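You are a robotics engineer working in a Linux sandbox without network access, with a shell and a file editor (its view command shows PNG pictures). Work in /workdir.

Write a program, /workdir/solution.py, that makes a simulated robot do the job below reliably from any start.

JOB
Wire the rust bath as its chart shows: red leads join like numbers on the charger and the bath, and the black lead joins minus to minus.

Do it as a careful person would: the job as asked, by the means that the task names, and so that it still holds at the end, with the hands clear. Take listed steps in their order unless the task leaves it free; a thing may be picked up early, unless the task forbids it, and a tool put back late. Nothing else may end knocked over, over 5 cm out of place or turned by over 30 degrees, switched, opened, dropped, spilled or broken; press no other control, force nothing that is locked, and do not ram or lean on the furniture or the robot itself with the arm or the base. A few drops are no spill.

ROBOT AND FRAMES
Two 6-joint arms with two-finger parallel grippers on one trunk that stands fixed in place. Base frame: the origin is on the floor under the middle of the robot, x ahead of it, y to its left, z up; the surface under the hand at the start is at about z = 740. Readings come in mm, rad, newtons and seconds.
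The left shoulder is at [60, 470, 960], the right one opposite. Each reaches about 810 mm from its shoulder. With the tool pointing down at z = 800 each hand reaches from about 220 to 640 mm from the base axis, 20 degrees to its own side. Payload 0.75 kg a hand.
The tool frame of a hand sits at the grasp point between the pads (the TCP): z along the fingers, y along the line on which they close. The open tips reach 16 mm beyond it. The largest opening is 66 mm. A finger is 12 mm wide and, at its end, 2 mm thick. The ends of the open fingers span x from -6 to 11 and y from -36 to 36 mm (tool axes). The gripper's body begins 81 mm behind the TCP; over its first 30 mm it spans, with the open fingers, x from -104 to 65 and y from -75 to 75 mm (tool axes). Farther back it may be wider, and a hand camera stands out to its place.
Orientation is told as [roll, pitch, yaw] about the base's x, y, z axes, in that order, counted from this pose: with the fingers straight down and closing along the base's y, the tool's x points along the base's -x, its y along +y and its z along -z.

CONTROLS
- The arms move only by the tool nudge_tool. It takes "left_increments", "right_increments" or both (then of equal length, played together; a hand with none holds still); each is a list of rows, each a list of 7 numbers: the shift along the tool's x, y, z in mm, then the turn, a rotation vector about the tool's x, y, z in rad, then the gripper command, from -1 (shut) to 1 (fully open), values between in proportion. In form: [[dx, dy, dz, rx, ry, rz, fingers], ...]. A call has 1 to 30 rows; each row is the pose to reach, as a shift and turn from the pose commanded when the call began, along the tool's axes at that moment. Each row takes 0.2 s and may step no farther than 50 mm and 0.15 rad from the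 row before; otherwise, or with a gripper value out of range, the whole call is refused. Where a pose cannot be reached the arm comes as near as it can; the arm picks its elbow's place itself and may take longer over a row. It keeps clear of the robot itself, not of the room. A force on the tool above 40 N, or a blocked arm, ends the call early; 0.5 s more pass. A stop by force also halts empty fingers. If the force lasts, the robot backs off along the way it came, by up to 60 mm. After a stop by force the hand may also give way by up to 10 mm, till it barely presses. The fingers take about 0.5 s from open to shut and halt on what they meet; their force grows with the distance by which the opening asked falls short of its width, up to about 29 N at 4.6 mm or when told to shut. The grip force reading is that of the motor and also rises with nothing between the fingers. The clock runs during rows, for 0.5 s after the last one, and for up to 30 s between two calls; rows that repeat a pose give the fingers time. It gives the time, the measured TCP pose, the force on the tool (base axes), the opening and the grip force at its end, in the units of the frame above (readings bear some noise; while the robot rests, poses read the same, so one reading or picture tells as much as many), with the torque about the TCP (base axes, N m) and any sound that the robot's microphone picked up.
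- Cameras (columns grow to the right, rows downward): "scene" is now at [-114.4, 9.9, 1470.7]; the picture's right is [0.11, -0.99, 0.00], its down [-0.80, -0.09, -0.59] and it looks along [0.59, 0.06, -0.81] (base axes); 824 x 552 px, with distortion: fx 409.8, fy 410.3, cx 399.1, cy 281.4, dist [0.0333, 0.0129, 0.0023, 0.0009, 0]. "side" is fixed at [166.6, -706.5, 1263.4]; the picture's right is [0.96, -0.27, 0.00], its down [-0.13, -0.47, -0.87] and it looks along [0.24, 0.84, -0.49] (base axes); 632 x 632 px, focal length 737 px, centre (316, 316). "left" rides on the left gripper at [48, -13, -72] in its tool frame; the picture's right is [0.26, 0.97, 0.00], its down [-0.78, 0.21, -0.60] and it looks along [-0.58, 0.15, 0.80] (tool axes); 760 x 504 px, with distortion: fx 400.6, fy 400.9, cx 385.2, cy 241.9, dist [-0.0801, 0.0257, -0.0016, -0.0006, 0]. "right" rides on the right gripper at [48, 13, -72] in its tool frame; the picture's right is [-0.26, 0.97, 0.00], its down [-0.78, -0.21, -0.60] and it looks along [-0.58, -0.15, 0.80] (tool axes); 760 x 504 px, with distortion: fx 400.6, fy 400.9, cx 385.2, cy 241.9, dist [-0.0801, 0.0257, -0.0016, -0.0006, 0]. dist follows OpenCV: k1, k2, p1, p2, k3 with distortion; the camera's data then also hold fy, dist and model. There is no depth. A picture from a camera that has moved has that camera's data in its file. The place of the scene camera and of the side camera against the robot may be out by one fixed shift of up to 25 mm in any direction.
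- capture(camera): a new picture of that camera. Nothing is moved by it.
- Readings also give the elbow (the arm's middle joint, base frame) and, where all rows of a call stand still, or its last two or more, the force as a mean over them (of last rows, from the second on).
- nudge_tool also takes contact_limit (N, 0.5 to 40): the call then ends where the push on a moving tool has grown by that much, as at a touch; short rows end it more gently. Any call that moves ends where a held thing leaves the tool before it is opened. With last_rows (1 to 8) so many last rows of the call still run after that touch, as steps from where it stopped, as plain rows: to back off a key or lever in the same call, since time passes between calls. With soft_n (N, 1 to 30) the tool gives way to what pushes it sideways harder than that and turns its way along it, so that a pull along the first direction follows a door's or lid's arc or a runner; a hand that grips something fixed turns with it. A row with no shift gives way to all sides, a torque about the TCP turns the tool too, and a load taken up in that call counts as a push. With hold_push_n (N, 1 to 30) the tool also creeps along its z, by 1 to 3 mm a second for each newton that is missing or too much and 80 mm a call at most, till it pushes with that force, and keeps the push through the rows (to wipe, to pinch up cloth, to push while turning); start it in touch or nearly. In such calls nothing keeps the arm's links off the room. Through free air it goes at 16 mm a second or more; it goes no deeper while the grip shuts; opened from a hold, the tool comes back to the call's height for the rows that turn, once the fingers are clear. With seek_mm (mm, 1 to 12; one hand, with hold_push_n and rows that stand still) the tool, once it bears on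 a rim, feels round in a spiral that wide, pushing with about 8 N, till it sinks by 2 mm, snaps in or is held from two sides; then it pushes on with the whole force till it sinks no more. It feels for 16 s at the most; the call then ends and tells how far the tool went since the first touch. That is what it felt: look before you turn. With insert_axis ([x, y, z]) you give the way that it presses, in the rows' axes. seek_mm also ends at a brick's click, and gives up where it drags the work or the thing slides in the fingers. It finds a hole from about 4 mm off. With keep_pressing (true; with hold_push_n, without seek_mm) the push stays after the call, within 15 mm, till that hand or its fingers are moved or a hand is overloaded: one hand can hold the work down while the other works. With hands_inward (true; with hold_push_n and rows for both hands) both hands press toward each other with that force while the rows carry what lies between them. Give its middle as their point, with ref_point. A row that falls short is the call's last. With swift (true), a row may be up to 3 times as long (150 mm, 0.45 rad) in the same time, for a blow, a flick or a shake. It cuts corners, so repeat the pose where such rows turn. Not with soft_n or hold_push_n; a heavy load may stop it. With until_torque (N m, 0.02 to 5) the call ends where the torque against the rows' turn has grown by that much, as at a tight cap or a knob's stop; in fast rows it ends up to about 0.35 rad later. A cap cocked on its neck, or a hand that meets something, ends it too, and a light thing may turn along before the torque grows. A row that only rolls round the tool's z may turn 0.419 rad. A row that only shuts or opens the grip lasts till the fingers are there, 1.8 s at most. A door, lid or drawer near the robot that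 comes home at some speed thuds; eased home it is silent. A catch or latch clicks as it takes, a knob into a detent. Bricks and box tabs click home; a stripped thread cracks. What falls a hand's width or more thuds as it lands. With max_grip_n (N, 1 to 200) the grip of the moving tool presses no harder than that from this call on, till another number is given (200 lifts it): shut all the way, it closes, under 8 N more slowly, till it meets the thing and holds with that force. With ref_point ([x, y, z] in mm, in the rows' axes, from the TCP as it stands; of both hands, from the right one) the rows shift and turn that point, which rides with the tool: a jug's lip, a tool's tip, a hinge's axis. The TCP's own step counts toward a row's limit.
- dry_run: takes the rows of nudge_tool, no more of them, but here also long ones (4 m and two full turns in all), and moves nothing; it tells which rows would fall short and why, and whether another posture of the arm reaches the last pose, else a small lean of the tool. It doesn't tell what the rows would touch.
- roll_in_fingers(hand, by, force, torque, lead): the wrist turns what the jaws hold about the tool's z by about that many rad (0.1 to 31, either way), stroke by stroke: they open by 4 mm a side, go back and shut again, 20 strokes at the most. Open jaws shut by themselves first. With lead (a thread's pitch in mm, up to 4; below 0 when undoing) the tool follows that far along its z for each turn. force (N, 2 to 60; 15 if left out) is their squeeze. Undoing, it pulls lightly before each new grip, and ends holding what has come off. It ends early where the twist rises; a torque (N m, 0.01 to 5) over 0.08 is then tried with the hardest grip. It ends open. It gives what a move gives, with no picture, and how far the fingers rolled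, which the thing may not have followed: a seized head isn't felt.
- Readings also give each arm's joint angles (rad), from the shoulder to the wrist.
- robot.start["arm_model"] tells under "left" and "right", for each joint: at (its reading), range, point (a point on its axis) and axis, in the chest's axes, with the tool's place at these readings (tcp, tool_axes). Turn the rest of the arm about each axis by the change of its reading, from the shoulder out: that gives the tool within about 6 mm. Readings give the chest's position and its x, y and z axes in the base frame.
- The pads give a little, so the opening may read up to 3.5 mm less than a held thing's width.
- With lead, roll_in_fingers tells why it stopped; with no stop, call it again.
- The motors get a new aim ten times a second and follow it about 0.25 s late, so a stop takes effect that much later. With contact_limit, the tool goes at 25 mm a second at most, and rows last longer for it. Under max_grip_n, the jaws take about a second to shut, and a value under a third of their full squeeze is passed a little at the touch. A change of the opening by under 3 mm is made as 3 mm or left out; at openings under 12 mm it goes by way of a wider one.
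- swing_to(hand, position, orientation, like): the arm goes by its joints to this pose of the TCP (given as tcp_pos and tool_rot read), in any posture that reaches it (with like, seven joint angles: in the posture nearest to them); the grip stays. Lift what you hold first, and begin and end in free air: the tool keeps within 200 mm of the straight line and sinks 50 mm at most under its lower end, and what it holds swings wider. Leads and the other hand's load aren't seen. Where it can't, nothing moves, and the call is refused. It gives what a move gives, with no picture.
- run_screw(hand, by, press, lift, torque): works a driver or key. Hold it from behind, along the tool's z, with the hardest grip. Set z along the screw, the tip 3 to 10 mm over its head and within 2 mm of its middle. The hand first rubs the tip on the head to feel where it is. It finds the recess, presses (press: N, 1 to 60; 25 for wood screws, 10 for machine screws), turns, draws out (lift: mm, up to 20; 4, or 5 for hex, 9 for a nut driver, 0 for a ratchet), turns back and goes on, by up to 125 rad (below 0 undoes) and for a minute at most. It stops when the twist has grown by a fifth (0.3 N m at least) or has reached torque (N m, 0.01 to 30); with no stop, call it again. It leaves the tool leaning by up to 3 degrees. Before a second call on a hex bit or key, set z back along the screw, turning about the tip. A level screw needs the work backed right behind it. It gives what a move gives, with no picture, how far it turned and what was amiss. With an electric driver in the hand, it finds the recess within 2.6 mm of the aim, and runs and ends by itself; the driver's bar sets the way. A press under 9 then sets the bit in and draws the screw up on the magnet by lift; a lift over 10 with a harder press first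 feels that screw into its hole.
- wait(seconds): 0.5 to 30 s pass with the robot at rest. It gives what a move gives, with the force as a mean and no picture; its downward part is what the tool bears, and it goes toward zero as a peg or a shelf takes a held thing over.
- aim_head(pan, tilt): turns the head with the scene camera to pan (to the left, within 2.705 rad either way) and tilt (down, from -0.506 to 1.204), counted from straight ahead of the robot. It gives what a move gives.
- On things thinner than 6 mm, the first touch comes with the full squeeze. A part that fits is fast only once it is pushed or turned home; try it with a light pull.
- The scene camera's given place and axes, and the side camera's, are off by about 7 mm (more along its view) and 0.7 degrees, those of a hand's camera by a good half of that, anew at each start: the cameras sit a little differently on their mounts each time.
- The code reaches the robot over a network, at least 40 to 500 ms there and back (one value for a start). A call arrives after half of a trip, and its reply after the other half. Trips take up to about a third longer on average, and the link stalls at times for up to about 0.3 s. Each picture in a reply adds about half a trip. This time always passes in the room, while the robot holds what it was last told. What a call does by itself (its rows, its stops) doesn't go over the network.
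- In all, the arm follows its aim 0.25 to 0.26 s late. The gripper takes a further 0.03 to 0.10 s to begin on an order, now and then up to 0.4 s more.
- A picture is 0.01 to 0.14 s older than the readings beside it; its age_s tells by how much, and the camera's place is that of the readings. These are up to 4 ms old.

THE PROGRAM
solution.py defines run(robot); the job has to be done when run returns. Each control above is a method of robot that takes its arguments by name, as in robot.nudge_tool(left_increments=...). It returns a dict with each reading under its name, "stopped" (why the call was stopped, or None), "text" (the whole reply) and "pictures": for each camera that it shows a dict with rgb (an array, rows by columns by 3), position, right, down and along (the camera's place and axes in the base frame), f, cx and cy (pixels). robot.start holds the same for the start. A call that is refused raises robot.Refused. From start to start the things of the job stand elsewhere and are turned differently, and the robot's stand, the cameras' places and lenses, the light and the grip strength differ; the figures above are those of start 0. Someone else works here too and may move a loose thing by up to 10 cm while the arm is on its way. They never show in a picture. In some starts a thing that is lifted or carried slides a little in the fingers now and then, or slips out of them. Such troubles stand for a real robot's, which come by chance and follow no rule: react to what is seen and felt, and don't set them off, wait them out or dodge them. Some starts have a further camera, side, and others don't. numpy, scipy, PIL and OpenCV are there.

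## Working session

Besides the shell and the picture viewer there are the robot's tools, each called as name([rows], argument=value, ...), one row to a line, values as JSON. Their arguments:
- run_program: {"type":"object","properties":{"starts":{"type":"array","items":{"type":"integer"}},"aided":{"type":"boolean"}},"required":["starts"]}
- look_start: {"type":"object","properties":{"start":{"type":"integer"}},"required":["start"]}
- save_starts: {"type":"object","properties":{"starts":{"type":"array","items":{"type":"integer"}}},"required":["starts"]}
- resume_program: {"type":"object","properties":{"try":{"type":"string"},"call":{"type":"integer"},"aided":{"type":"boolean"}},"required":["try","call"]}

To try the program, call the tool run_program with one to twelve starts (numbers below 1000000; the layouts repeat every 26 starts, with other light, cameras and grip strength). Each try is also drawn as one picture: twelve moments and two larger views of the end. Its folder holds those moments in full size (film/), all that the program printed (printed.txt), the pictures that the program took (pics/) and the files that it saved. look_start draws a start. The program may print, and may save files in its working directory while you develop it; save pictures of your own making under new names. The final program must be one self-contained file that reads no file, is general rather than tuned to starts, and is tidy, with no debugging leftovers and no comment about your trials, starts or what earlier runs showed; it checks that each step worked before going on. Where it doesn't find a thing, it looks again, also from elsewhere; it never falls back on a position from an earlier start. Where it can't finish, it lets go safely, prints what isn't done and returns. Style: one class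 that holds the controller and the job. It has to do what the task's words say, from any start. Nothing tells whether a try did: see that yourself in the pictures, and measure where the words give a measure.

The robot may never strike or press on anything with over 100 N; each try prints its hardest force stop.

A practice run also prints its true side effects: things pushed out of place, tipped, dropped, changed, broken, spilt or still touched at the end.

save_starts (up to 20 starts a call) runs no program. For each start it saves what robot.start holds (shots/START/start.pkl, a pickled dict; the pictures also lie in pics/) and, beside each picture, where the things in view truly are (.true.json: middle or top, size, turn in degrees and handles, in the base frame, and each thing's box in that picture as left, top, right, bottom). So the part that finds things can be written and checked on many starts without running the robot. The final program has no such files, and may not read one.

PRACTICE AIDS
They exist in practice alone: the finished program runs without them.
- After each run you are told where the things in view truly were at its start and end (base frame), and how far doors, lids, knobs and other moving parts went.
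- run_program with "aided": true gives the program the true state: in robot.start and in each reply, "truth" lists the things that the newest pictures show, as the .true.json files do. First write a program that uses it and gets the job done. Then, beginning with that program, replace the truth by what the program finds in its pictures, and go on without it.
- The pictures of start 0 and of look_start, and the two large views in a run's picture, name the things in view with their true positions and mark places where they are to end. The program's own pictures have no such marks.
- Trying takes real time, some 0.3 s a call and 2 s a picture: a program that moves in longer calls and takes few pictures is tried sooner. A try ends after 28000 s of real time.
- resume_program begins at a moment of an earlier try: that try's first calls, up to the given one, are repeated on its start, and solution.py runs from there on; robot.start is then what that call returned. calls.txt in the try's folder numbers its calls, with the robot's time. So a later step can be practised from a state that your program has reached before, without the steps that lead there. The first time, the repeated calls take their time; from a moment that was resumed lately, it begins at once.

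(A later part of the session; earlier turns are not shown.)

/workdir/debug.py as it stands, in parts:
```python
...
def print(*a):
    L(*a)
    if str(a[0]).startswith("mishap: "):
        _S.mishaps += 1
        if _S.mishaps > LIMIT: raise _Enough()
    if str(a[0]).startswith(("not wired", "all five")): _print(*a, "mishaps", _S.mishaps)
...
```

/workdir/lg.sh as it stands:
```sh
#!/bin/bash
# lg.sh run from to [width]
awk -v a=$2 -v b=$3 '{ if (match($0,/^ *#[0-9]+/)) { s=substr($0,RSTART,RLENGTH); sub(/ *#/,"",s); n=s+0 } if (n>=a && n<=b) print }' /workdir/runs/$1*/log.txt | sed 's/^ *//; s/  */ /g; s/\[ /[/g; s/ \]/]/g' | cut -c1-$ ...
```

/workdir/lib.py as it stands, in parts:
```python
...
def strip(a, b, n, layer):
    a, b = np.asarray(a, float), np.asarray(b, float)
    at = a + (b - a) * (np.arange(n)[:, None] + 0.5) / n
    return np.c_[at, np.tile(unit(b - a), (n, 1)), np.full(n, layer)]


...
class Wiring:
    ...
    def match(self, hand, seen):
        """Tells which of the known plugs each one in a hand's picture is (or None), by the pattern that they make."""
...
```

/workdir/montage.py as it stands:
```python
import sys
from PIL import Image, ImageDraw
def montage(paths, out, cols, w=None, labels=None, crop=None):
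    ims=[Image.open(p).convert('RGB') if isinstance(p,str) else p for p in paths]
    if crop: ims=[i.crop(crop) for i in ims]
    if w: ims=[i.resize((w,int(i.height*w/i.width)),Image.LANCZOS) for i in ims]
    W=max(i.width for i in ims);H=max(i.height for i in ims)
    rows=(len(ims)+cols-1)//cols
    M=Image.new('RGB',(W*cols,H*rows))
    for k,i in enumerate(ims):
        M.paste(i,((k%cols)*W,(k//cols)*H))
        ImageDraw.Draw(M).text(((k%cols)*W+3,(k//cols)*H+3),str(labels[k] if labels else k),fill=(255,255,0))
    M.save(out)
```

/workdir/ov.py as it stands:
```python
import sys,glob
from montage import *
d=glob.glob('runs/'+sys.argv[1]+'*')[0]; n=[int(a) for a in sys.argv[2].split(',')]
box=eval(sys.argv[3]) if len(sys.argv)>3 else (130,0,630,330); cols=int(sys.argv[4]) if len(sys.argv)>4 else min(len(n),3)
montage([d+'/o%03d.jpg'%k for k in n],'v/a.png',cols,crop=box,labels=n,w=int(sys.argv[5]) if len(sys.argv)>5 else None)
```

```bash
cd /workdir && python3 - <<'E'
import glob,re
for d in sorted(glob.glob('runs/0[23]*')):
    try: L=[l.rstrip() for l in open(d+'/log.txt')]
    except: continue
    ctx=[];t0=0
    for i,l in enumerate(L):
        t=l.strip()
        if t.startswith('take'): ctx=[]
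        if re.match(r'(take|trim|insert|approach|touch|sweep|press|shove|pull_out|lay|put_back|sound)\b',t): ctx.append(t.split()[0])
        if t.startswith('#') and ('left the' in t or 'leaves' in t or 'has left' in t or 'slip' in t or 'thud' in t or 'held thing' in t):
            print(d[5:],' '.join(ctx[-3:]),'|',re.sub(r' +',' ',t)[:210])
E
```

```text
023_start1 take lay | #24 t33 r 4 m[ 311.4 -116.7 845. ] -> [ 315.6 -114.7 849.8] F [1. 1. 0.] w 0.0 ['heard: thud', 'stopped in row 4 (right hand): the held thing left the tool; RB']
023_start20 lay put_back lay | #964 t1604 l 3 m[311. 348.8 930. ] -> [384.4 297.9 941. ] F [ 1. -0. 1.] w 30.1 ['heard: thud', 'stops so far: 10, the hardest at 45 N']
023_start7 take lay | #147 t240 l 5 m[429.2 166.6 950. ] -> [428.5 167. 952.3] F [-0. 1. -2.] w 29.6 ['heard: thud']
023_start7 take | #406 t739 l 6 m[299.7 312.2 950. ] -> [296.2 314.2 935.7] F [-0. 1. -2.] w 32.3 ['heard: thud, thud, thud', 'stops so far: 4, the hardest at 45 N']
023_start7 take | #428 t771 l 6 m[283.4 305. 950. ] -> [283.6 308.9 933.7] F [-1. 0. -2.] w 32.3 ['heard: thud, thud', 'stops so far: 4, the hardest at 45 N']
023_start7 take | #489 t856 l 2 c[245.6 283.2 758.5] -> [242.9 282.4 756.6] F [-1. 6. 16.] w 31.5 ['heard: thud, thud', 'stops so far: 4, the hardest at 45 N']
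029_start0 trim put_back lay | #281 t379 l 3 m[355.5 186. 822.7] -> [272.5 216.5 854. ] F [ 1. -3. 1.] w 0.0 ['heard: thud', 'stopped in row 1 (left hand): the held thing left the tool; RB']
029_start0 trim insert approach | #473 t621 l 17 m[398.6 215.4 942.7] -> [321.1 220.6 878.8] F [-2. 1. 0.] w 0.0 ['heard: thud', 'stopped in row 8 (left hand): the held thing left the tool; RB']
029_start12 take trim | #197 t320 l 3 -> [329.1 179.3 764.1] F [-0. 1. 0.] w 0.0 {'max_grip_n': 5.0} ['stopped in row 3 (left hand): the held thing left the tool; RB']
029_start12 take trim | #233 t376 l 3 -> [264.7 157.9 763.2] F [-1. 1. 0.] w 0.0 {'max_grip_n': 5.0} ['stopped in row 3 (left hand): the held thing left the tool; RB']
030_start0 take trim | #220 t287 l 3 m[280.7 210.9 833.4] -> [279.6 213. 804.4] F [-0. -1. -0.] w 0.0 ['stopped in row 3 (left hand): the held thing left the tool; RB']
030_start1 take trim put_back | #202 t263 l 3 m[350.5 332.4 845.7] -> [350.7 331.4 845.6] F [-0. 1. 1.] w 0.0 ['stopped in row 3 (left hand): the held thing left the tool; RB']
030_start9 take trim | #326 t414 l 3 -> [343.3 170.7 762.9] F [-0. 2. -0.] w 0.0 {'max_grip_n': 5.0} ['stopped in row 3 (left hand): the held thing left the tool; RB']
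032_start0 take trim | #123 t164 l 6 m[317.9 239.4 822.7] -> [318.1 240.8 832.8] F [ 1. -0. -0.] w 0.0 ['heard: thud', 'stopped in row 6 (left hand): the held thing left the tool; RB']
032_start1 take | #146 t192 l 4 m[442.4 376.6 845.7] -> [440.4 380.4 842. ] F [-1. 1. -3.] w 0.0 ['stopped in row 4 (left hand): the held thing left the tool; RB']
032_start11 press sound press | #1094 t1773 l 12 m[ 300. 430. 1030.] -> [ 299. 428.7 1036.4] F [ 3. -1. 1.] w 65.7 ['heard: thud']
032_start12 sound press shove | #332 t517 l 4 c[481.3 51.3 869.4] F25 -> [470.4 50.2 856.3] F [-2. 2. 2.] w 3.4 ['heard: snap', 'stopped in row 4 (left hand): the held thing left the tool; RB']
032_start3 take trim | #201 t316 l 3 -> [347.2 237.5 766.4] F [ 0. -2. -1.] w 3.1 {'max_grip_n': 5.0} ['stopped in row 3 (left hand): the held thing left the tool; RB']
032_start7 take | #18 t28 l 4 m[373.8 311.6 842.8] -> [370.9 316.4 827.7] F [-1. 1. -2.] w 0.0 ['stopped in row 4 (left hand): the held thing left the tool; RB']
032_start7 take | #311 t408 l 4 m[491.7 368.5 841.9] -> [489.6 368.7 839. ] F [-0. 0. -2.] w 0.0 ['stopped in row 4 (left hand): the held thing left the tool; RB']
032_start7 take trim | #418 t545 l 3 m[372.9 241.8 832.2] -> [371.5 243.1 821.9] F [ 2. -2. -0.] w 0.0 ['stopped in row 3 (left hand): the held thing left the tool; RB']
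032_start7 take trim | #603 t803 l 3 -> [454.7 337.5 759.9] F [-0. 0. -2.] w 0.0 {'max_grip_n': 5.0} ['stopped in row 3 (left hand): the held thing left the tool; RB']
033_start12 trim insert approach | #552 t842 r 10 m[ 506.3 -117.1 957.2] -> [ 368.5 -124.3 870.1] F [0. 1. 0.] w 0.0 ['stopped in row 4 (right hand): the held thing left the tool; RB']
033_start22 take | #541 t751 l 4 m[359.4 147.6 834.6] -> [357.3 153.9 812.1] F [ 0. -0. -2.] w 0.0 ['stops so far: 2, the hardest at 41 N', 'stopped in row 4 (left hand): the held thing left the tool; RB']
033_start7 take trim | #1236 t1696 r 3 -> [309.9 -98.5 778.4] F [0. 1. 1.] w 0.0 {'max_grip_n': 5.0} ['stopped in row 3 (right hand): the held thing left the tool; RB']
```

```bash
cd /workdir && cat t25.py; python3 t25.py 033 | cut -c1-200
```

```text
import sys,glob,re,numpy as np
# per take with trim: style, contact, gauge after the lift and after each press
for d in sorted(glob.glob('runs/'+sys.argv[1]+'*')):
    L=[l.strip() for l in open(d+'/log.txt')]; out=None; call=0
    for i,t in enumerate(L):
        m=re.match(r'#(\d+)',t)
        if m: call=int(m.group(1))
        if t.startswith('take') and t.endswith('True'): out=['%s#%d'%(d[14:],call),t.split()[1][0]+t.split('plug')[1][0]]; n=0
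        if out is None: continue
        if t.startswith('lower'):
            r=next((x for x in L[i+1:] if x.startswith(('= ','!!'))),''); a=[int(float(x)) for x in re.search(r'R\[(.*?)\]',t).group(1).split()]
            xy=re.search(r'\[(.*?)\]',t).group(1).split(); n+=1
            out.append(('| ' if n>1 else '')+'(%d,%d h%d r%d l%d) c%s'%(float(xy[0]),float(xy[1]),a[0],a[1],a[2],r[2:-1]))
        if t.startswith('held True'):
            w=t.replace('[',' ').replace(']',' ').split(); out.append('[%.0f,%.0f %s]'%(float(w[4]),float(w[6]),w[8][:2]))
        if t.startswith(('insert','!!')):
            if n>1 and (len(sys.argv)<3 or t[0]=='!' or n>2): print(*out,'FAIL' if t[0]=='!' else '')
            out=None
0#56 lR (427,325 h-91 r0 l0) c1.8 [2,12 89] | (384,267 h-120 r0 l45) c2.2 [4,12 58] 
0#132 lR (352,288 h-89 r0 l0) c1.2 [2,12 89] | (328,229 h-96 r0 l45) c4.7 [4,12 59] 
0#207 lR (269,318 h-88 r0 l0) c1.6 [2,14 88] | (301,259 h-84 r0 l45) c2.6 [5,13 58] 
0#280 lR (235,291 h-90 r-14 l0) c1.4 [2,11 91] | (263,230 h-84 r0 l45) c2.3 [4,13 58] 
0#352 rR (296,-155 h72 r0 l0) c2.3 [3,14 88] | (326,-118 h96 r0 l45) c1.8 [6,14 56] 
0#566 rK (320,-252 h79 r0 l0) c5.5 [3,13 88] | (314,-215 h84 r0 l45) c3.0 [5,13 60] 
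0#640 rR (354,-202 h76 r-14 l0) c2.4 [0,14 88] | (334,-151 h96 r0 l45) c5.1 [3,13 56] 
0#730 rR (354,-205 h70 r-14 l0) c2.4 [3,14 89] | (334,-189 h96 r0 l45) c1.7 [5,15 57] 
1#4 lK (369,392 h-92 r0 l0) c4.9 [2,12 89] | (312,294 h-84 r0 l45) c-0.6 [4,12 58] 
1#75 lR (441,391 h-91 r14 l0) c1.8 [0,12 88] | (377,326 h-84 r0 l45) c-0.5 [3,12 55] 
1#159 lR (401,390 h-89 r7 l0) c1.5 [2,11 89] | (378,325 h-84 r0 l45) c-0.6 [3,11 60] 
1#356 lR (363,-65 h70 r-7 l18) c2.3 [-2,12 71] | (316,43 h72 r0 l45) c0.3 [0,8 49] 
1#642 lR (335,4 h50 r0 l0) c1.5 [2,16 89] | (339,47 h60 r0 l45) c1.1 [3,15 48] 
1#738 rK (365,-108 h97 r0 l0) c6.5 [3,14 91] | (361,-93 h120 r0 l45) c10.1 [5,14 57] 
1#809 rR (398,-106 h103 r-7 l0) c1.7 [1,12 92] | (349,-29 h144 r0 l45) c6.9 [3,10 58] 
1#912 rR (372,-77 h90 r0 l0) c2.9 [0,13 93] | (403,-82 h132 r0 l45) c10.4 [3,12 65] | (350,-46 h144 r0 l45) c8.4 [4,11 58] 
11#4 lK (370,290 h-92 r0 l0) c5.3 [3,13 91] | (369,263 h-108 r0 l45) c3.1 [5,13 57] 
11#79 lR (444,312 h-92 r14 l0) c1.2 [3,13 91] | (378,254 h-96 r0 l45) c6.1 [5,14 57] 
11#149 lR (402,287 h-91 r7 l0) c1.0 [2,11 91] | (378,233 h-96 r0 l45) c3.0 [3,12 59] 
11#237 lR (337,286 h-91 r0 l0) c2.2 [1,14 90] | (363,234 h-96 r0 l45) c2.9 [4,13 56] 
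11#364 rR (353,-163 h76 r0 l0) c2.5 [3,13 91] | (313,-74 h120 r0 l45) c5.5 [5,13 57] 
11#455 rR (346,-114 h70 r0 l0) c2.2 [3,15 91] | (334,-53 h132 r0 l45) c6.3 [6,14 56] 
11#537 rK (377,-232 h85 r0 l0) c8.4 [4,14 91] | (357,-208 h84 r0 l45) c4.7 [6,14 57] 
11#615 rR (391,-214 h103 r-7 l0) c1.9 [2,12 91] | (362,-150 h96 r0 l45) c5.6 [4,12 59] 
11#780 rR (371,-203 h91 r0 l0) c2.0 [1,14 89] | (334,-156 h84 r0 l45) c7.8 [4,14 57] 
12#4 lK (318,246 h-89 r0 l0) c3.4 [4,10 90] | (262,176 h-84 r0 l45) c3.8 [6,10 61] 
12#125 lR (385,244 h-84 r14 l0) c0.9 [3,12 90] | (329,176 h-84 r0 l45) c3.9 [6,12 56] 
12#198 lR (349,244 h-88 r7 l0) c1.2 [2,11 89] | (328,191 h-84 r0 l45) c3.8 [4,10 57] 
12#358 lR (239,249 h-89 r-14 l0) c0.6 [3,11 91] | (261,200 h-84 r0 l45) c3.8 [5,11 57] 
12#430 rR (321,-180 h65 r0 l0) c2.1 [-0,12 88] | (332,-158 h84 r0 l45) c1.8 [2,11 59] 
12#613 rK (307,-299 h75 r0 l0) c5.0 [2,13 88] | (304,-263 h72 r0 l45) c0.6 [4,12 58] 
12#768 rR (350,-269 h84 r0 l0) c1.6 [-1,12 89] | (344,-250 h96 r0 l45) c1.8 [1,12 58] 
15#4 lK (320,274 h-95 r7 l0) c4.0 [-1,11 90] | (361,174 h-120 r0 l45) c5.7 [2,8 56] 
15#74 lR (452,312 h-100 r7 l0) c0.7 [-1,10 93] | (325,232 h-96 r0 l45) c7.4 [1,9 58] 
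15#147 lR (350,283 h-97 r7 l0) c0.8 [-1,11 90] | (319,218 h-96 r0 l45) c3.7 [1,9 58] 
15#284 lR (246,272 h-96 r-7 l0) c1.5 [1,11 91] | (271,202 h-84 r0 l45) c2.5 [3,10 58] 
15#361 rR (301,-162 h67 r0 l0) c1.7 [3,12 88] | (311,-126 h84 r0 l45) c-0.8 [5,12 61] 
15#715 rK (311,-276 h75 r0 l0) c4.4 [2,13 88] | (297,-215 h72 r0 l45) c0.4 [4,13 60] 
15#793 rR (341,-211 h85 r-7 l0) c1.4 [6,12 89] | (316,-148 h84 r0 l45) c7.6 [7,15 66] | (368,-158 h132 r0 l45) c-1.7 [8,13 65] FAIL
15#866 rR (256,-173 h94 r7 l0) c-2.0 [3,8 10] | (291,-86 h108 r0 l45) c10.4 [5,10 68] | (233,-96 h48 r0 l45) c-2.4 [5,9 68] FAIL
15#946 rR (332,-90 h141 r0 l0) c-2.0 [2,16 10] | (358,-51 h156 r0 l45) c-2.6 [9,15 61] 
15#1032 rR (315,-86 h144 r0 l0) c0.4 [4,10 78] | (360,-6 h156 r0 l45) c2.6 [4,9 64] | (382,-113 h168 r0 l45) c-2.0 [5,9 62] FAIL
15#1111 rR (346,-156 h162 r0 l0) c1.0 [3,13 91] | (358,-141 h-156 r0 l45) c10.2 [5,12 65] | (380,-154 h-168 r0 l45) c-0.1 [5,11 59] 
15#1245 rR (335,-193 h54 r0 l0) c1.6 [3,13 88] | (317,-187 h84 r0 l45) c9.8 [5,14 59] 
17#4 lK (420,343 h-94 r0 l0) c5.3 [2,13 89] | (360,286 h-96 r0 l45) c5.1 [4,13 59] 
17#79 lR (484,313 h-87 r19 l0) c2.8 [2,13 92] | (414,251 h-96 r0 l45) c8.5 [4,14 54] 
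17#148 lR (451,341 h-93 r7 l0) c2.8 [1,13 89] | (419,287 h-96 r0 l45) c5.1 [2,12 56] 
17#512 lR (383,-27 h53 r-14 l0) c2.3 [1,14 87] | (390,-15 h60 r0 l45) c2.8 [3,11 53] 
17#591 rK (407,-202 h73 r0 l0) c4.4 [2,11 88] | (405,-173 h96 r0 l45) c-2.6 [4,10 56] 
17#701 rR (441,-165 h85 r0 l0) c2.9 [1,12 86] | (466,-123 h132 r0 l45) c-2.3 [4,10 56] 
17#782 rR (526,-193 h87 r-14 l0) c1.3 [3,15 10] | (460,-159 h120 r0 l45) c-1.6 [7,15 49] 
20#66 lR (470,390 h-84 r14 l0) c1.4 [1,13 86] | (438,323 h-120 r0 l45) c-2.5 [4,12 54] 
20#257 lR (420,436 h-55 r0 l0) c1.8 [1,12 87] | (409,419 h-84 r0 l45) c-2.7 [3,11 56] 
20#389 lR (271,417 h-86 r-7 l0) c1.4 [1,12 87] | (297,355 h-96 r0 l45) c-2.5 [3,12 56] 
20#608 rK (375,-94 h94 r-7 l0) c4.9 [3,11 91] | (372,-97 h120 r0 l45) c8.1 [4,12 62] | (402,-112 h120 r0 l45) c8.4 [4,11 62] FAIL
20#675 rK (369,-83 h120 r0 l0) c4.7 [3,11 10] | (365,-12 h156 r0 l45) c10.1 [5,11 64] | (337,-54 h132 r0 l45) c8.5 [5,11 64] FAIL
20#745 lK (392,-76 h156 r0 l39) c2.1 [3,9 68] | (419,12 h156 r0 l45) c0.3 [3,8 57] 
20#843 rR (303,-98 h61 r0 l0) c2.6 [3,13 89] | (383,-14 h156 r0 l45) c10.8 [6,12 59] 
20#942 rR (486,-134 h100 r-19 l0) c1.4 [1,13 90] | (415,-76 h144 r0 l45) c8.9 [3,13 55] 
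22#4 lK (367,237 h-87 r0 l0) c5.0 [3,14 87] | (359,200 h-120 r0 l45) c-1.1 [4,16 64] | (433,126 h-132 r0 l45) c2.9 [4,14 63] FAIL
22#451 lR (403,233 h-89 r7 l0) c2.2 [4,13 85] | (391,192 h-108 r0 l45) c10.3 [4,13 65] | (365,191 h-84 r0 l45) c-2.3 [4,14 65] FAIL
22#545 lR (351,171 h-65 r0 l0) c0.9 [2,13 10] | (407,116 h-120 r0 l45) c11.5 [7,14 65] | (342,107 h-108 r0 l45) c0.3 [6,14 66] FAIL
22#626 lR (353,159 h-91 r0 l39) c-0.0 [6,12 74] | (419,156 h-120 r0 l45) c-1.3 [6,11 72] | (409,61 h-144 r0 l45) c0.4 [6,11 72] FAIL
22#709 lR (365,145 h-168 r0 l39) c-1.0 [5,11 72] | (359,117 h156 r0 l45) c-3.1 [5,11 65] | (426,130 h168 r0 l45) c-3.1 [6,10 65] FAIL
3#4 lK (368,343 h-97 r7 l0) c5.5 [1,12 93] | (362,306 h-120 r0 l45) c11.1 [3,10 59] 
3#110 lR (358,309 h-76 r0 l0) c2.1 [1,13 93] | (345,241 h-84 r0 l45) c10.5 [4,12 56] 
3#184 lR (401,341 h-96 r7 l0) c2.3 [-0,11 92] | (366,284 h-96 r0 l45) c11.2 [2,10 57] 
3#459 rR (355,-116 h80 r0 l0) c2.0 [3,13 92] | (348,-85 h120 r0 l45) c7.4 [5,13 58] 
6#4 lK (320,242 h-97 r0 l0) c5.2 [0,13 93] | (306,189 h-72 r0 l45) c3.9 [3,10 55] 
6#78 lR (429,230 h-98 r14 l0) c1.6 [-2,12 93] | (387,163 h-108 r0 l45) c8.8 [1,10 55] 
6#270 lR (242,258 h-98 r-7 l0) c1.7 [-2,12 91] | (267,199 h-84 r0 l45) c4.4 [1,9 57] 
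6#342 rR (327,-196 h64 r0 l0) c2.6 [1,13 90] | (338,-157 h72 r0 l45) c8.8 [1,14 68] | (283,-116 h36 r0 l45) c5.3 [3,11 57] 
7#60 lR (493,383 h-96 r0 l0) c2.9 [2,15 11] | (377,309 h-96 r0 l45) c5.8 [8,16 57] 
7#118 lR (349,283 h3 r0 l0) c-2.1 [3,12 10] | (354,283 h72 r0 l45) c2.0 [8,13 65] | (341,272 h-60 r0 l45) c5.6 [7,14 68] FAIL
7#197 lR (317,400 h-36 r0 l0) c-0.8 [1,11 10] | (319,400 h-60 r0 l45) c5.5 [4,13 65] | (309,414 h-12 r0 l45) c4.5 [4,12 65] FAIL
7#276 lR (316,411 h-34 r0 l0) c1.7 [0,12 89] | (392,391 h24 r0 l45) c2.7 [3,11 62] | (298,416 h-60 r0 l45) c5.1 [2,12 59] 
7#372 lR (401,343 h-90 r7 l0) c2.4 [0,13 89] | (377,286 h-96 r0 l45) c5.9 [2,13 59] 
7#725 lR (366,-90 h65 r-14 l18) c2.5 [-3,14 73] | (316,-33 h72 r0 l45) c5.8 [1,9 44] 
7#1055 rR (395,-141 h77 r-7 l0) c2.3 [1,12 90] | (399,-112 h120 r0 l45) c3.1 [3,12 56] 
7#1240 rR (325,-69 h82 r0 l0) c1.2 [3,16 89] | (322,-61 h132 r0 l45) c8.4 [5,16 51] 
9#4 lK (371,295 h-92 r0 l0) c4.2 [1,13 92] | (315,222 h-84 r0 l45) c8.0 [3,13 56] 
9#77 lR (433,299 h-90 r19 l0) c1.7 [-0,12 92] | (371,223 h-96 r0 l45) c5.3 [2,11 49] 
9#149 lR (401,292 h-91 r7 l0) c1.8 [1,12 91] | (370,215 h-96 r0 l45) c5.4 [3,11 57] 
9#334 rR (351,-153 h67 r0 l0) c2.3 [1,13 89] | (391,-118 h132 r0 l45) c-0.4 [4,11 56] 
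9#439 rR (327,-100 h66 r0 l0) c2.2 [2,15 88] | (369,-68 h132 r0 l45) c2.7 [4,13 53] 
9#519 rK (358,-251 h77 r0 l0) c5.1 [3,14 88] | (357,-224 h72 r0 l45) c2.3 [5,14 63] | (312,-194 h72 r0 l45) c3.1 [6,14 62] FAIL
9#595 rK (349,-177 h89 r0 l39) c3.7 [4,12 69] | (315,-116 h108 r0 l45) c1.0 [5,11 64] | (390,-138 h108 r0 l45) c0.2 [5,11 65] FAIL
9#676 rK (334,-200 h99 r0 l39) c4.0 [3,11 67] | (280,-161 h96 r0 l45) c2.3 [4,11 63] | (385,-251 h96 r0 l45) c5.5 [4,11 64] FAIL
9#762 rK (249,-92 h67 r14 l0) c4.5 [4,10 10] | (301,-136 h36 r0 l45) c6.3 [6,11 70] | (297,-88 h108 r0 l45) c1.3 [6,11 68] FAIL
9#831 rK (293,-196 h48 r0 l39) c4.3 [4,11 73] | (337,-201 h-24 r0 l45) c7.3 [4,10 69] | (292,-171 h-24 r0 l45) c7.6 [4,10 68] FAIL
9#900 rK (326,-215 h67 r0 l39) c4.0 [5,12 72] | (365,-221 h132 r0 l45) c0.8 [6,11 67] | (396,-115 h120 r0 l45) c-0.0 [6,11 66] FAIL
```

```bash
cd /workdir && cat x4.py; ls runs | grep 034; for d in runs/034*; do echo $d; cat $d/printed.txt | cut -c1-220 | head -70; done
```

```text
def run(robot):
    w=Wiring(robot); w.survey(); hand='left'
    def meas(tag):
        r=robot.capture(camera=hand); p,R=w.pose(hand); w.held.axis=unit(w.held.axis)
        t=min([t for t in r['truth'] if 'plug' in t['name']],key=lambda t:np.linalg.norm(t['centre']-p))
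        out.append('%s z%.1f F%.0f g%.0f w%.1f t%d c%d'%(tag,p[2],w.last[hand+'_force'][2],w.last[hand+'_grip_force'],w.width(hand),t['tilt']-90,t['centre'][2]))
    plugs=sorted([p for p in w.plugs if p.axis[1]>0],key=lambda p:p.p[0])[1:4]
    for plug,variant in zip(plugs,'ABC'):
      out=[variant]
      try:
        w.best_grasp=lambda hand,plug,to_insert,at=None:(1,(UPRIGHT,0,False))
        w.take(hand,plug,True); held=w.held; out.append(str(held.p))
        held.style=(w.TRIM,0,False); _,p,axis=w.better_place(plug,None,{hand:(1,held.style)})
        q,R=w.hover(p,axis,held.style,30)
        w.set_grip(hand,0.,2.5 if variant=='B' else 5.)
        if variant=='A':
            w.lower(hand,q,R,11); w.bear(hand,R,5.); meas('5N'); w.bear(hand,R,12.); meas('12N'); w.bear(hand,R,18.); meas('18N'); w.set_grip(hand,0.,2.); w.bear(hand,R,12.); meas('g2')
        if variant=='B':
            w.lower(hand,q,R,11); w.bear(hand,R,5.); meas('5N'); w.bear(hand,R,12.); meas('12N')
        if variant=='C':
            w.lower(hand,q,R,11); w.bear(hand,R,5.); meas('5N')
            for k in (3,6): w.creep(hand,np.r_[(q+k*axis)[:2],w.pose(hand)[0][2]],R,free=False,push=7.); meas('drag')
        w.creep(hand,*w.pose(hand),free=False); meas('off')
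        held.axis=unit(held.axis+2*R.T@axis); w.set_grip(hand,0.); meas('shut'); w.lift(w.pose(hand)[0]+UP*70); meas('up')
        out.append('%s %.0f'%(held.p,np.degrees(np.arctan2(held.axis[0],held.axis[2]))))
        w.lay(plug.p,plug.axis,12)
      except Mishap as m: out.append(str(m)); w.recover()
      print(' | '.join(out))
034_start22
034_start9
runs/034_start22
A | [ 1.7  0.4 13.3] | 5N z747.5 F9 g4 w14.5 t14 c751 | 12N z747.2 F21 g5 w14.3 t13 c751 | 18N z747.0 F31 g5 w14.3 t13 c751 | g2 z747.1 F25 g2 w14.5 t13 c751 | off z747.3 F9 g4 w14.5 t13 c751 | shut z747.4 F9 g25 w13.6 t
B | [ 2.8  0.4 13.9] | 5N z749.2 F11 g2 w14.5 t16 c751 | 12N z747.7 F20 g2 w14.5 t10 c750 | off z747.8 F10 g3 w14.5 t10 c750 | shut z747.9 F10 g24 w13.8 t10 c750 | up z799.9 F-3 g25 w13.8 t10 c803 | [ 5.1  0.4 14.4] 54
C | [ 2.   0.4 13.4] | 5N z747.1 F10 g5 w14.5 t12 c751 | drag z746.9 F15 g4 w14.5 t12 c750 | drag z747.2 F6 g5 w14.5 t11 c750 | off z747.3 F2 g5 w14.5 t11 c750 | shut z747.3 F2 g25 w13.8 t11 c750 | up z804.3 F-2 g25 w13.
runs/034_start9
A | [ 0.8  0.3 12.2] | 5N z756.7 F17 g6 w14.2 t10 c750 | 12N z756.6 F25 g6 w14.2 t9 c750 | 18N z756.6 F33 g6 w14.2 t9 c750 | g2 z756.6 F23 g4 w14.2 t9 c750 | off z756.7 F6 g4 w14.4 t9 c750 | shut z756.7 F8 g33 w13.5 t9 c
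B | [ 1.7  0.2 12.5] | 5N z756.8 F16 g4 w14.4 t6 c749 | 12N z756.8 F23 g4 w14.4 t6 c749 | off z756.8 F9 g4 w14.4 t6 c749 | shut z756.9 F6 g34 w13.5 t6 c749 | up z810.3 F-2 g33 w13.5 t7 c804 | [ 4.2  0.3 11.9] 55
C | [ 0.9  0.2 13.1] | 5N z757.2 F14 g6 w14.2 t5 c749 | drag z757.2 F17 g5 w14.2 t5 c749 | drag z757.2 F20 g5 w14.2 t4 c749 | off z757.3 F8 g5 w14.2 t4 c749 | shut z757.3 F6 g33 w13.5 t4 c749 | up z811.0 F-3 g33 w13.5 t5
```

```bash
cd /workdir && ./lg.sh 033_start22 56 134 190 | grep -v "^dev\|^plugs R"
```

```text
#56 pic left true [447.0, 140.0, 802.0] tilt 109 yaw 57.0
held False 0.41 0.22 [3.8 0.4 15.6] slant 51.4
held True 0.82 0.71 [4.3 0.3 14.4] slant 63.6
!! the plug does not take its place in the fingers
!! the plug does not take its place in the fingers
mishap: the plug does not take its place in the fingers
recover
put_back
pull_out
#57 t76 l 5 c[431.8 125.8 804.6] F-2 -> [434.2 123.9 816.1] F [-3. 4. 1.] w 13.8 
#58 t79 l 11 c[430.4 127. 820.1] F-5 -> [432.7 126.5 828.1] F [3. -6. -2.] w 13.8 
#59 t80 l 2 c[432.7 126.5 828.1] -> [432.9 125.4 837.2] F [-2. 4. 1.] w 13.8 
#60 t82 l 7 c[409.1 146.8 890.6] -> [409.4 146.6 892.5] F [3. -5. -3.] w 13.8 
lay [347.5 270. 747.5] [0.5 0.9 0.] 28
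#61 t85 l 5 m[335.5 270.4 892.5] -> [334.9 268. 896.5] F [0. -4. -3.] w 13.8 
#62 t86 l 3 m[349.8 235.5 821.7] -> [348.9 239.4 833.3] F [-3. 3. 2.] w 13.8 
#63 t88 l 5 c[359.8 252.8 792.7] -> [361.4 252.1 792.5] F [1. -0. 2.] w 13.8 
lower left [359.8 252.8 751.7] R[-120. 0. 45.] 28
#64 t89 l 2 c[359.8 252.8 783.7] -> [359.6 252.9 782.9] F [1. -1. 1.] w 13.8 
#65 t90 l 2 c[359.8 252.8 781.2] -> [359.9 251.4 780.8] F [-1. 3. 1.] w 13.8 
#66 t91 l 2 c[359.8 252.8 778.7] -> [359.8 253.7 779.5] F [-1. -0. 1.] w 13.8 
#67 t92 l 2 c[359.8 252.8 776.2] -> [359.8 253.3 777.3] F [-1. 3. 2.] w 13.8 
#68 t93 l 2 c[359.8 252.8 773.7] -> [359.7 253.4 774.7] F [-1. 2. 2.] w 13.8 
#69 t94 l 2 c[359.8 252.8 771.2] -> [360. 253. 772.4] F [-0. 1. 2.] w 13.8 
#70 t96 l 2 c[359.8 252.8 768.7] -> [359.6 253.7 770.] F [-2. 2. 2.] w 13.8 
#71 t97 l 2 c[359.8 252.8 766.2] -> [359.3 253.8 767.1] F [-3. 3. 3.] w 13.8 
#72 t98 l 2 c[359.8 252.8 763.7] -> [359.4 253.4 765.2] F [-1. 2. 1.] w 13.8 
#73 t99 l 2 c[359.8 252.8 761.2] -> [359.7 253.4 762.4] F [-2. 1. 2.] w 13.8 
#74 t100 l 2 c[359.8 252.8 758.7] -> [359.1 253.7 759.1] F [-2. 2. 2.] w 13.8 
#75 t101 l 2 c[359.8 252.8 756.2] -> [359.4 253.5 757.1] F [-2. 2. 2.] w 13.8 
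#76 t102 l 2 c[359.8 252.8 753.7] -> [359.6 253.3 754.9] F [-2. 2. 2.] w 13.8 
#77 t103 l 2 c[359.8 252.8 751.2] -> [359.5 253.3 752.8] F [-2. 2. 2.] w 13.8 
#78 t104 l 2 c[359.8 252.8 748.7] -> [360. 252.8 751.2] F [-2. 3. 5.] w 13.8 
#79 t106 l 2 c[359.8 252.8 746.2] -> [361. 252.4 750.6] F [-3. 5. 10.] w 13.8 
= -1.14
#80 t107 l 3 -> [361.6 251.9 750.1] F [-3. 3. 9.] w 29.7 {'max_grip_n': 200.0} 
#81 t109 l 6 c[361.6 251.9 810.1] -> [360.4 254.1 807.3] F [2. -4. -3.] w 29.7 
survey
#82 t111 l 5 m[360.4 254.1 950.] -> [359.1 256. 948.1] F [0. -0. -3.] w 29.7 
#83 t116 l 20 m[300. 430. 1030.] -> [299.3 430.7 1034.1] F [3. -1. 1.] w 65.8 
#84 pic scene 
plugs K[352 -198 747]69/92 R[387 -272 747]63/91 R[322 -275 747]59/88 R[282 243 747]63/84 R[283 -274 747]62/81 R[419 -264 747]49/79 R[317 243 747]47/76 R[415 253 747]42/74 R[382 245 748]43/70
plugs 
= stands loose ['plugR[322. -275.]', 'plugR[282. 243.]', 'plugR[283. -274.]', 'plugK[352. -198.]', 'plugR[387. -272.]', 'plugK[365. 268.]', 'plugR[419. -264.]', 'plugR[317. 243.]', 'plugR[38
advance charger minus
choose_plug charger minus
= plugK[365. 268.]
take left plugK[365. 268.] True
#85 t122 l 20 m[355.4 274.3 905.] -> [351.9 284.9 914.9] F [-3. 2. 0.] w 65.8 
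#86 t124 l 3 c[355.4 274.3 905.] -> [357.2 274.5 905.] F [-3. 1. -0.] w 65.8 
#87 t125 l 3 m[395.6 271.4 845.] -> [392.5 269.2 846.6] F [-2. 1. 1.] w 65.8 
spot left plugK[365. 268.]
#88 pic left true [385.0, 266.0, 749.0] tilt 97 yaw 116.0
= plugK[380. 253.]
#89 t128 l 6 c[378.8 251.5 787.6] -> [380.8 251.5 787.3] F [1. 0. 2.] w 30.6 
#90 t129 l 2 c[378.8 251.5 787.6] -> [378.3 251.5 786.6] F [1. -1. -2.] w 30.6 
#91 pic left true [385.0, 266.0, 749.0] tilt 97 yaw 116.0
plugs K[380 258 745]55/95 R[400 238 748]82/74
#92 t131 l 3 c[378.1 256.1 769.] -> [378.4 254.5 770.7] F [-1. -1. 3.] w 30.6 
#93 pic left true [385.0, 266.0, 749.0] tilt 97 yaw 116.0
plugs K[379 258 745]55/91 R[400 239 749]27/61
close_on left plugK[379. 258.] 0 (1.57,0,False) True
lower left [378. 256.8 752.3] R[-136. 0. 0.] 6
#94 t133 l 2 c[378. 256.8 762.3] -> [379.5 254.2 770.] F [-5. 1. 26.] w 29.2 
#95 t135 l 2 c[378. 256.8 759.8] -> [381.8 254.5 770.8] F [-2. 3. 10.] w 29.9 ['stops so far: 1, the hardest at 41 N', 'stopped in row 2 (left hand): the force on the tool passed its limit a
!! the left arm was stopped: stopped in row 2 (left hand): the force on the tool passed its limit at 41 N (the readings are from after the stop); the commanded pose is now the measured one
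!! the left arm was stopped: stopped in row 2 (left hand): the force on the tool passed its limit at 41 N (the readings are from after the stop); the commanded pose is now the measured one
!! the left arm was stopped: stopped in row 2 (left hand): the force on the tool passed its limit at 41 N (the readings are from after the stop); the commanded pose is now the measured one
!! the left arm was stopped: stopped in row 2 (left hand): the force on the tool passed its limit at 41 N (the readings are from after the stop); the commanded pose is now the measured one
mishap: the left arm was stopped: stopped in row 2 (left hand): the force on the tool passed its limit at 41 N (the readings are from after the stop); the commanded pose is now the measured 
recover
survey
#96 t137 l 6 m[356.9 271.2 950.] -> [354.5 272.6 938.3] F [0. 0. -2.] w 30.6 ['stops so far: 1, the hardest at 41 N']
#97 t141 l 20 m[300. 430. 1030.] -> [305. 421.4 1029.5] F [3. -1. 0.] w 65.8 ['stops so far: 1, the hardest at 41 N']
#98 t142 l 3 c[300. 430. 1030.] -> [297.5 430.1 1027.6] F [4. 0. 0.] w 65.8 ['stops so far: 1, the hardest at 41 N']
#99 pic scene 
plugs K[352 -198 747]67/90 R[322 -275 747]62/89 R[282 243 747]63/85 R[387 -272 747]57/90 R[283 -274 747]60/80 R[317 243 747]49/75 R[419 -264 747]47/76 R[415 254 747]42/75 R[383 245 747]43/71
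plugs 
= stands loose ['plugR[322. -275.]', 'plugR[282. 243.]', 'plugR[283. -274.]', 'plugK[352. -198.]', 'plugR[387. -272.]', 'plugK[365. 268.]', 'plugR[419. -264.]', 'plugR[317. 243.]', 'plugR[38
advance charger minus
choose_plug charger minus
= plugK[365. 268.]
take left plugK[365. 268.] True
#100 t149 l 20 m[352.4 274.6 906.9] -> [344. 294.3 921.7] F [-3. 2. 1.] w 65.8 ['stops so far: 1, the hardest at 41 N']
#101 t151 l 3 m[352.4 274.6 906.9] -> [352.5 274.4 906.2] F [-2. 2. 0.] w 65.8 ['stops so far: 1, the hardest at 41 N']
#102 t152 l 3 m[392.7 271.4 846.9] -> [392.2 268.3 847.7] F [-2. 1. 1.] w 65.8 ['stops so far: 1, the hardest at 41 N']
spot left plugK[365. 268.]
#103 pic left true [385.0, 266.0, 749.0] tilt 97 yaw 116.0
= plugK[381. 253.]
#104 t155 l 6 c[379. 252.9 790.6] -> [379.1 253.3 791.6] F [1. -1. 2.] w 27.6 ['stops so far: 1, the hardest at 41 N']
#105 pic left true [385.0, 266.0, 749.0] tilt 97 yaw 116.0
#106 t157 l 3 c[378.4 257.3 771.6] -> [378.2 256.8 771.3] F [0. -1. 2.] w 27.6 ['stops so far: 1, the hardest at 41 N']
#107 pic left true [385.0, 266.0, 749.0] tilt 97 yaw 116.0
plugs K[381 259 746]56/91 R[402 240 750]31/63
close_on left plugK[381. 259.] 0 (1.57,0.13,False) True
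lower left [378.6 258.2 755.6] R[-136. 7. 0.] 6
#108 t159 l 2 c[378.5 258.2 765.6] -> [379.3 257.7 768.2] F [-4. 0. 10.] w 26.9 ['stops so far: 1, the hardest at 41 N']
#109 t160 l 2 c[378.5 258.2 763.1] -> [379.6 257.4 768.] F [-6. 5. 20.] w 26.0 ['stops so far: 1, the hardest at 41 N']
#110 t161 l 2 c[378.5 258.2 760.6] -> [380.4 256.7 767.4] F [-12. 9. 31.] w 25.3 ['stops so far: 1, the hardest at 41 N']
#111 t162 l 2 c[378.5 258.2 758.1] -> [381.6 256.2 767.3] F [-15. 10. 35.] w 25.3 ['stops so far: 1, the hardest at 41 N']
#112 t163 l 2 c[378.5 258.2 755.6] -> [383.9 255.3 767.] F [-16. 10. 34.] w 25.3 ['stops so far: 1, the hardest at 41 N']
#113 t165 l 3 c[378.5 258.2 753.1] -> [385.4 254.3 767.7] F [-6. 2. 10.] w 26.9 ['stops so far: 2, the hardest at 41 N', 'stopped in row 3 (left hand): the force on the tool passed its limit
!! the left arm was stopped: stopped in row 3 (left hand): the force on the tool passed its limit at 40 N (the readings are from after the stop); the commanded pose is now the measured one
!! the left arm was stopped: stopped in row 3 (left hand): the force on the tool passed its limit at 40 N (the readings are from after the stop); the commanded pose is now the measured one
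!! the left arm was stopped: stopped in row 3 (left hand): the force on the tool passed its limit at 40 N (the readings are from after the stop); the commanded pose is now the measured one
!! the left arm was stopped: stopped in row 3 (left hand): the force on the tool passed its limit at 40 N (the readings are from after the stop); the commanded pose is now the measured one
mishap: the left arm was stopped: stopped in row 3 (left hand): the force on the tool passed its limit at 40 N (the readings are from after the stop); the commanded pose is now the measured 
recover
survey
#114 t167 l 6 m[360.4 270.9 950.] -> [357.7 272. 939.3] F [0. 0. -2.] w 27.6 ['stops so far: 2, the hardest at 41 N']
#115 t172 l 20 m[300. 430. 1030.] -> [304. 420.9 1029.5] F [3. -1. 0.] w 65.8 ['stops so far: 2, the hardest at 41 N']
#116 t173 l 3 c[300. 430. 1030.] -> [297.4 430.7 1027.5] F [4. -1. 0.] w 65.8 ['stops so far: 2, the hardest at 41 N']
#117 pic scene 
plugs K[352 -198 747]70/91 R[387 -272 747]60/91 R[284 -274 747]65/86 R[282 243 747]65/85 R[322 -275 747]60/86 R[419 -264 747]52/82 R[318 243 747]49/77 K[367 265 747]39/70 R[390 243 748]32/75
plugs 
= stands loose ['plugR[322. -275.]', 'plugR[282. 243.]', 'plugR[284. -274.]', 'plugK[352. -198.]', 'plugR[387. -272.]', 'plugK[367. 265.]', 'plugR[419. -264.]', 'plugR[318. 243.]', 'plugR[39
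advance charger minus
choose_plug charger minus
= plugK[367. 265.]
take left plugK[367. 265.] True
#118 t180 l 20 m[350.8 266.8 902.6] -> [344.7 291.4 925.7] F [-0. -0. 2.] w 65.8 ['stops so far: 2, the hardest at 41 N']
#119 t181 l 4 m[350.8 266.8 902.6] -> [350.7 266.6 901.9] F [1. -0. 2.] w 65.8 ['stops so far: 2, the hardest at 41 N']
#120 t183 l 6 c[375.4 249.7 842.6] -> [374.9 249.5 842.8] F [-2. 1. 2.] w 65.8 ['stops so far: 2, the hardest at 41 N']
spot left plugK[367. 265.]
#121 pic left true [389.0, 263.0, 749.0] tilt 97 yaw 111.0
= plugK[376. 255.]
#122 t186 l 6 c[367.9 248.8 781.3] -> [368.8 249. 781.2] F [-0. 0. 1.] w 30.6 ['stops so far: 2, the hardest at 41 N']
#123 pic left true [389.0, 263.0, 749.0] tilt 97 yaw 111.0
plugs K[376 259 738]49/95
#124 t188 l 3 c[368.2 253.1 760.2] -> [368.3 252.8 760.3] F [0. -0. 2.] w 30.6 ['stops so far: 2, the hardest at 41 N']
#125 pic left true [389.0, 263.0, 749.0] tilt 97 yaw 111.0
close_on left plugK[376. 261.] 0 (0.89,0,False) False
lower left [368.3 254.3 744.8] R[-140. 0. 39.] 6
#126 t190 l 2 c[368.3 254.4 754.8] -> [368.8 254.2 755.6] F [-1. 1. 2.] w 30.6 ['stops so far: 2, the hardest at 41 N']
#127 t191 l 2 c[368.3 254.4 752.3] -> [369.1 254.4 751.] F [-2. 3. 2.] w 30.6 ['stops so far: 2, the hardest at 41 N']
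#128 t192 l 2 c[368.3 254.4 749.8] -> [368.4 254. 749.7] F [0. -0. 0.] w 30.6 ['stops so far: 2, the hardest at 41 N']
#129 t194 l 2 c[368.3 254.4 747.3] -> [368.2 254.7 749.3] F [-2. -1. 5.] w 30.4 ['stops so far: 2, the hardest at 41 N']
#130 t195 l 2 c[368.3 254.4 744.8] -> [368.6 254.2 749.2] F [-9. 6. 11.] w 29.4 ['stops so far: 2, the hardest at 41 N']
= 4.44
#131 t196 l 2 c[368.6 254.2 749.2] -> [368.6 254.2 749.2] F [-4. 2. 6.] w 29.9 ['stops so far: 2, the hardest at 41 N']
#132 t197 l 3 -> [369.2 253.8 749.1] F [-2. 3. 4.] w 13.8 {'max_grip_n': 200.0} ['stops so far: 2, the hardest at 41 N']
= True
#133 t199 l 4 m[357.7 244.2 834.1] -> [357.4 247.1 820.9] F [1. -1. -2.] w 13.8 ['stops so far: 2, the hardest at 41 N']
#134 pic left true [376.0, 257.0, 821.0] tilt 97 yaw 113.0
held False 0.47 0.24 [1.6 0.4 13.5] slant 56.0
held True 0.84 0.88 [2.7 0.4 13.1] slant 55.9
mount [(array([-2.7, 2.7, 4.3]), np.float64(0.92)), (array([0., 0., 0.]), 0.0)] offset [array([8.6, -4. , -0.]), array([17.3, -8.5, -0.])]
trim
insert charger minus
approach charger minus 0.08
```

```bash
cd /workdir && ./lg.sh 033_start15 985 1003 150 | grep -v "^#.* r [0-9]" | head -70; ./lg.sh 033_start7 94 99 150
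```

```text
#985 pic right true [376.0, -67.0, 793.0] tilt 107 yaw 97.0
held False 0.22 0.00 [1.5 -0.6 15.7] slant 64.8
held True 0.93 0.73 [9.3 -0.4 15.1] slant 61.2
insert bath 3
approach bath 3 0.07
sight right bath 3 110
#989 pic right true [500.0, -191.0, 951.0] tilt 36 yaw -152.0
held False 0.88 0.88 [9.2 -0.6 15.] slant 61.3
dev bath [502.4 -78.1 860.4] [1.3 0.3 0.8] d [0.4 2.1 16.8] score 0.62 [0, 0, 30, 0, 0]
= True
sight right bath 3 18 30
#992 pic right true [525.0, -178.0, 922.0] tilt 15 yaw -154.0
held False 0.89 1.00 [9.3 -0.6 15.1] slant 61.3
dev bath [504.7 -80.5 858.7] [0.7 -0.1 0.3] d [0.2 0.2 0.8] score 0.08 [0, 0, 2, 0, 0]
dev bath [489.2 -89.8 862.] [1.6 -0.6 9.2] d [-15.3 -9.1 4.1] score 0.06 [0, 0, 1, 0, 0]
dev bath [514.2 -102.6 867.] [-0.2 -0.3 -8.9] d [9.7 -21.9 2.1] score 0.07 [0, 0, 4, 0, 0]
dev bath [507. -115.6 852.9] [-0.1 -0.7 8.2] d [2.5 -34.9 2.] score 0.05 [0, 0, 2, 0, 0]
= False
sight right bath 3 110
#994 pic right true [496.0, -183.0, 960.0] tilt 34 yaw -150.0
held False 0.85 0.76 [9.2 -0.5 15.1] slant 61.3
dev bath [500.8 -79.6 858.7] [0.4 1.3 0.2] d [-9.2 -1.4 11.9] score 0.62 [0, 0, 30, 0, 0]
= True
sight right bath 3 18 30
#996 pic right true [515.0, -175.0, 924.0] tilt 16 yaw -154.0
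held False 0.87 0.99 [9.3 -0.6 15.1] slant 61.3
dev bath [494.6 -81.1 856.5] [0.3 0.4 0.6] d [-9.2 -0.8 -1.7] score 0.28 [0, 0, 5, 0, 0]
dev bath [484.8 -87.2 860.6] [2. 0.5 6.2] d [-19. -6.8 2.4] score 0.28 [0, 0, 5, 0, 0]
dev bath [484.1 -83.7 864.6] [1.6 1.2 3.1] d [-19.7 -3.4 -0.6] score 0.26 [0, 0, 5, 0, 0]
dev bath [495.4 -84. 855.] [1.7 0.1 2.9] d [-8.4 -3.6 3.8] score 0.28 [0, 0, 5, 0, 0]
= False
sight right bath 3 110
#998 pic right true [485.0, -180.0, 955.0] tilt 35 yaw -151.0
held False 0.87 0.72 [9.3 -0.5 15.1] slant 61.3
dev bath [500.5 -78.4 858.] [0.7 1.1 0.2] d [-9.5 -0.2 11.3] score 0.62 [0, 0, 30, 0, 0]
= True
sight right bath 3 18 30
#1000 pic right true [501.0, -173.0, 927.0] tilt 15 yaw -154.0
held False 0.85 0.94 [9.4 -0.6 15.2] slant 61.3
dev bath [498.8 -80.8 852.1] [-0.6 0.8 0.1] d [-4.3 -0.9 -5.] score 0.48 [0, 0, 19, 0, 0]
= True
sight right bath 3 6 15
#1003 pic right true [516.0, -165.0, 903.0] tilt 0 yaw -154.0
held False 0.89 0.88 [9.3 -0.6 15.2] slant 61.3
dev bath [501.1 -78.9 854.4] [0.1 -0.2 0.1] d [0.8 0.9 1.3] score 0.08 [0, 0, 2, 0, 0]
dev bath [509. -79.2 851.4] [-0.3 0.1 -0.8] d [8.7 0.6 -1.7] score 0.07 [0, 0, 2, 0, 0]
dev bath [496.2 -91.9 858.] [-0.4 0.2 -0.4] d [-4.1 -12.1 -2.1] score 0.04 [0, 0, 2, 0, 0]
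dev bath [499.7 -83.4 844.3] [-0.6 0.2 -0.4] d [-0.6 -3.6 -1.8] score 0.14 [0, 0, 0, 0, 0]
= False
!! the right hand does not see the bath
!! the right hand does not see the bath
!! the right hand does not see the bath
mishap: the right hand does not see the bath
recover
put_back
pull_out
#94 t129 l 3 -> [377.5 309. 757.5] F [-3. 2. 9.] w 13.7 {'max_grip_n': 200.0} 
#95 t130 l 3 m[377.5 309. 827.5] -> [377.7 307.9 814.1] F [4. -3. -3.] w 13.7 
#96 pic left true [373.0, 326.0, 807.0] tilt 100 yaw 84.0
held False 0.21 0.06 [2. 0.3 15.2] slant 67.3
held True 0.76 0.88 [7.6 0.5 15.6] slant 57.7
insert charger 4
approach charger 4 0.10
#97 t135 l 19 m[445.4 198. 940.4] -> [439.4 203.4 927.6] F [-0. 2. -7.] w 13.7 
#98 t137 l 5 c[485.4 198. 950.4] -> [481.6 199.9 962.1] F [-5. 5. -11.] w 13.7 
sight left charger 4 110
#99 pic left true [474.0, 198.0, 953.0] tilt 154 yaw -173.0
held False 0.09 0.04 [7.6 0.4 15.6] slant 57.7
held True 0.15 0.05 [8.8 0.1 22.7] slant 70.6
!! the plug does not sit well in the fingers
!! the plug does not sit well in the fingers
!! the plug does not sit well in the fingers
!! the plug does not sit well in the fingers
mishap: the plug does not sit well in the fingers
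recover
put_back
lay [377.5 255. 747.5] [0.1 1. 0.] 28
```

```bash
cd /workdir && python3 ov.py 033_start15 989,992,996,1000,1003,1168 "(60,0,700,330)" 2
```

```text
(no output)
```

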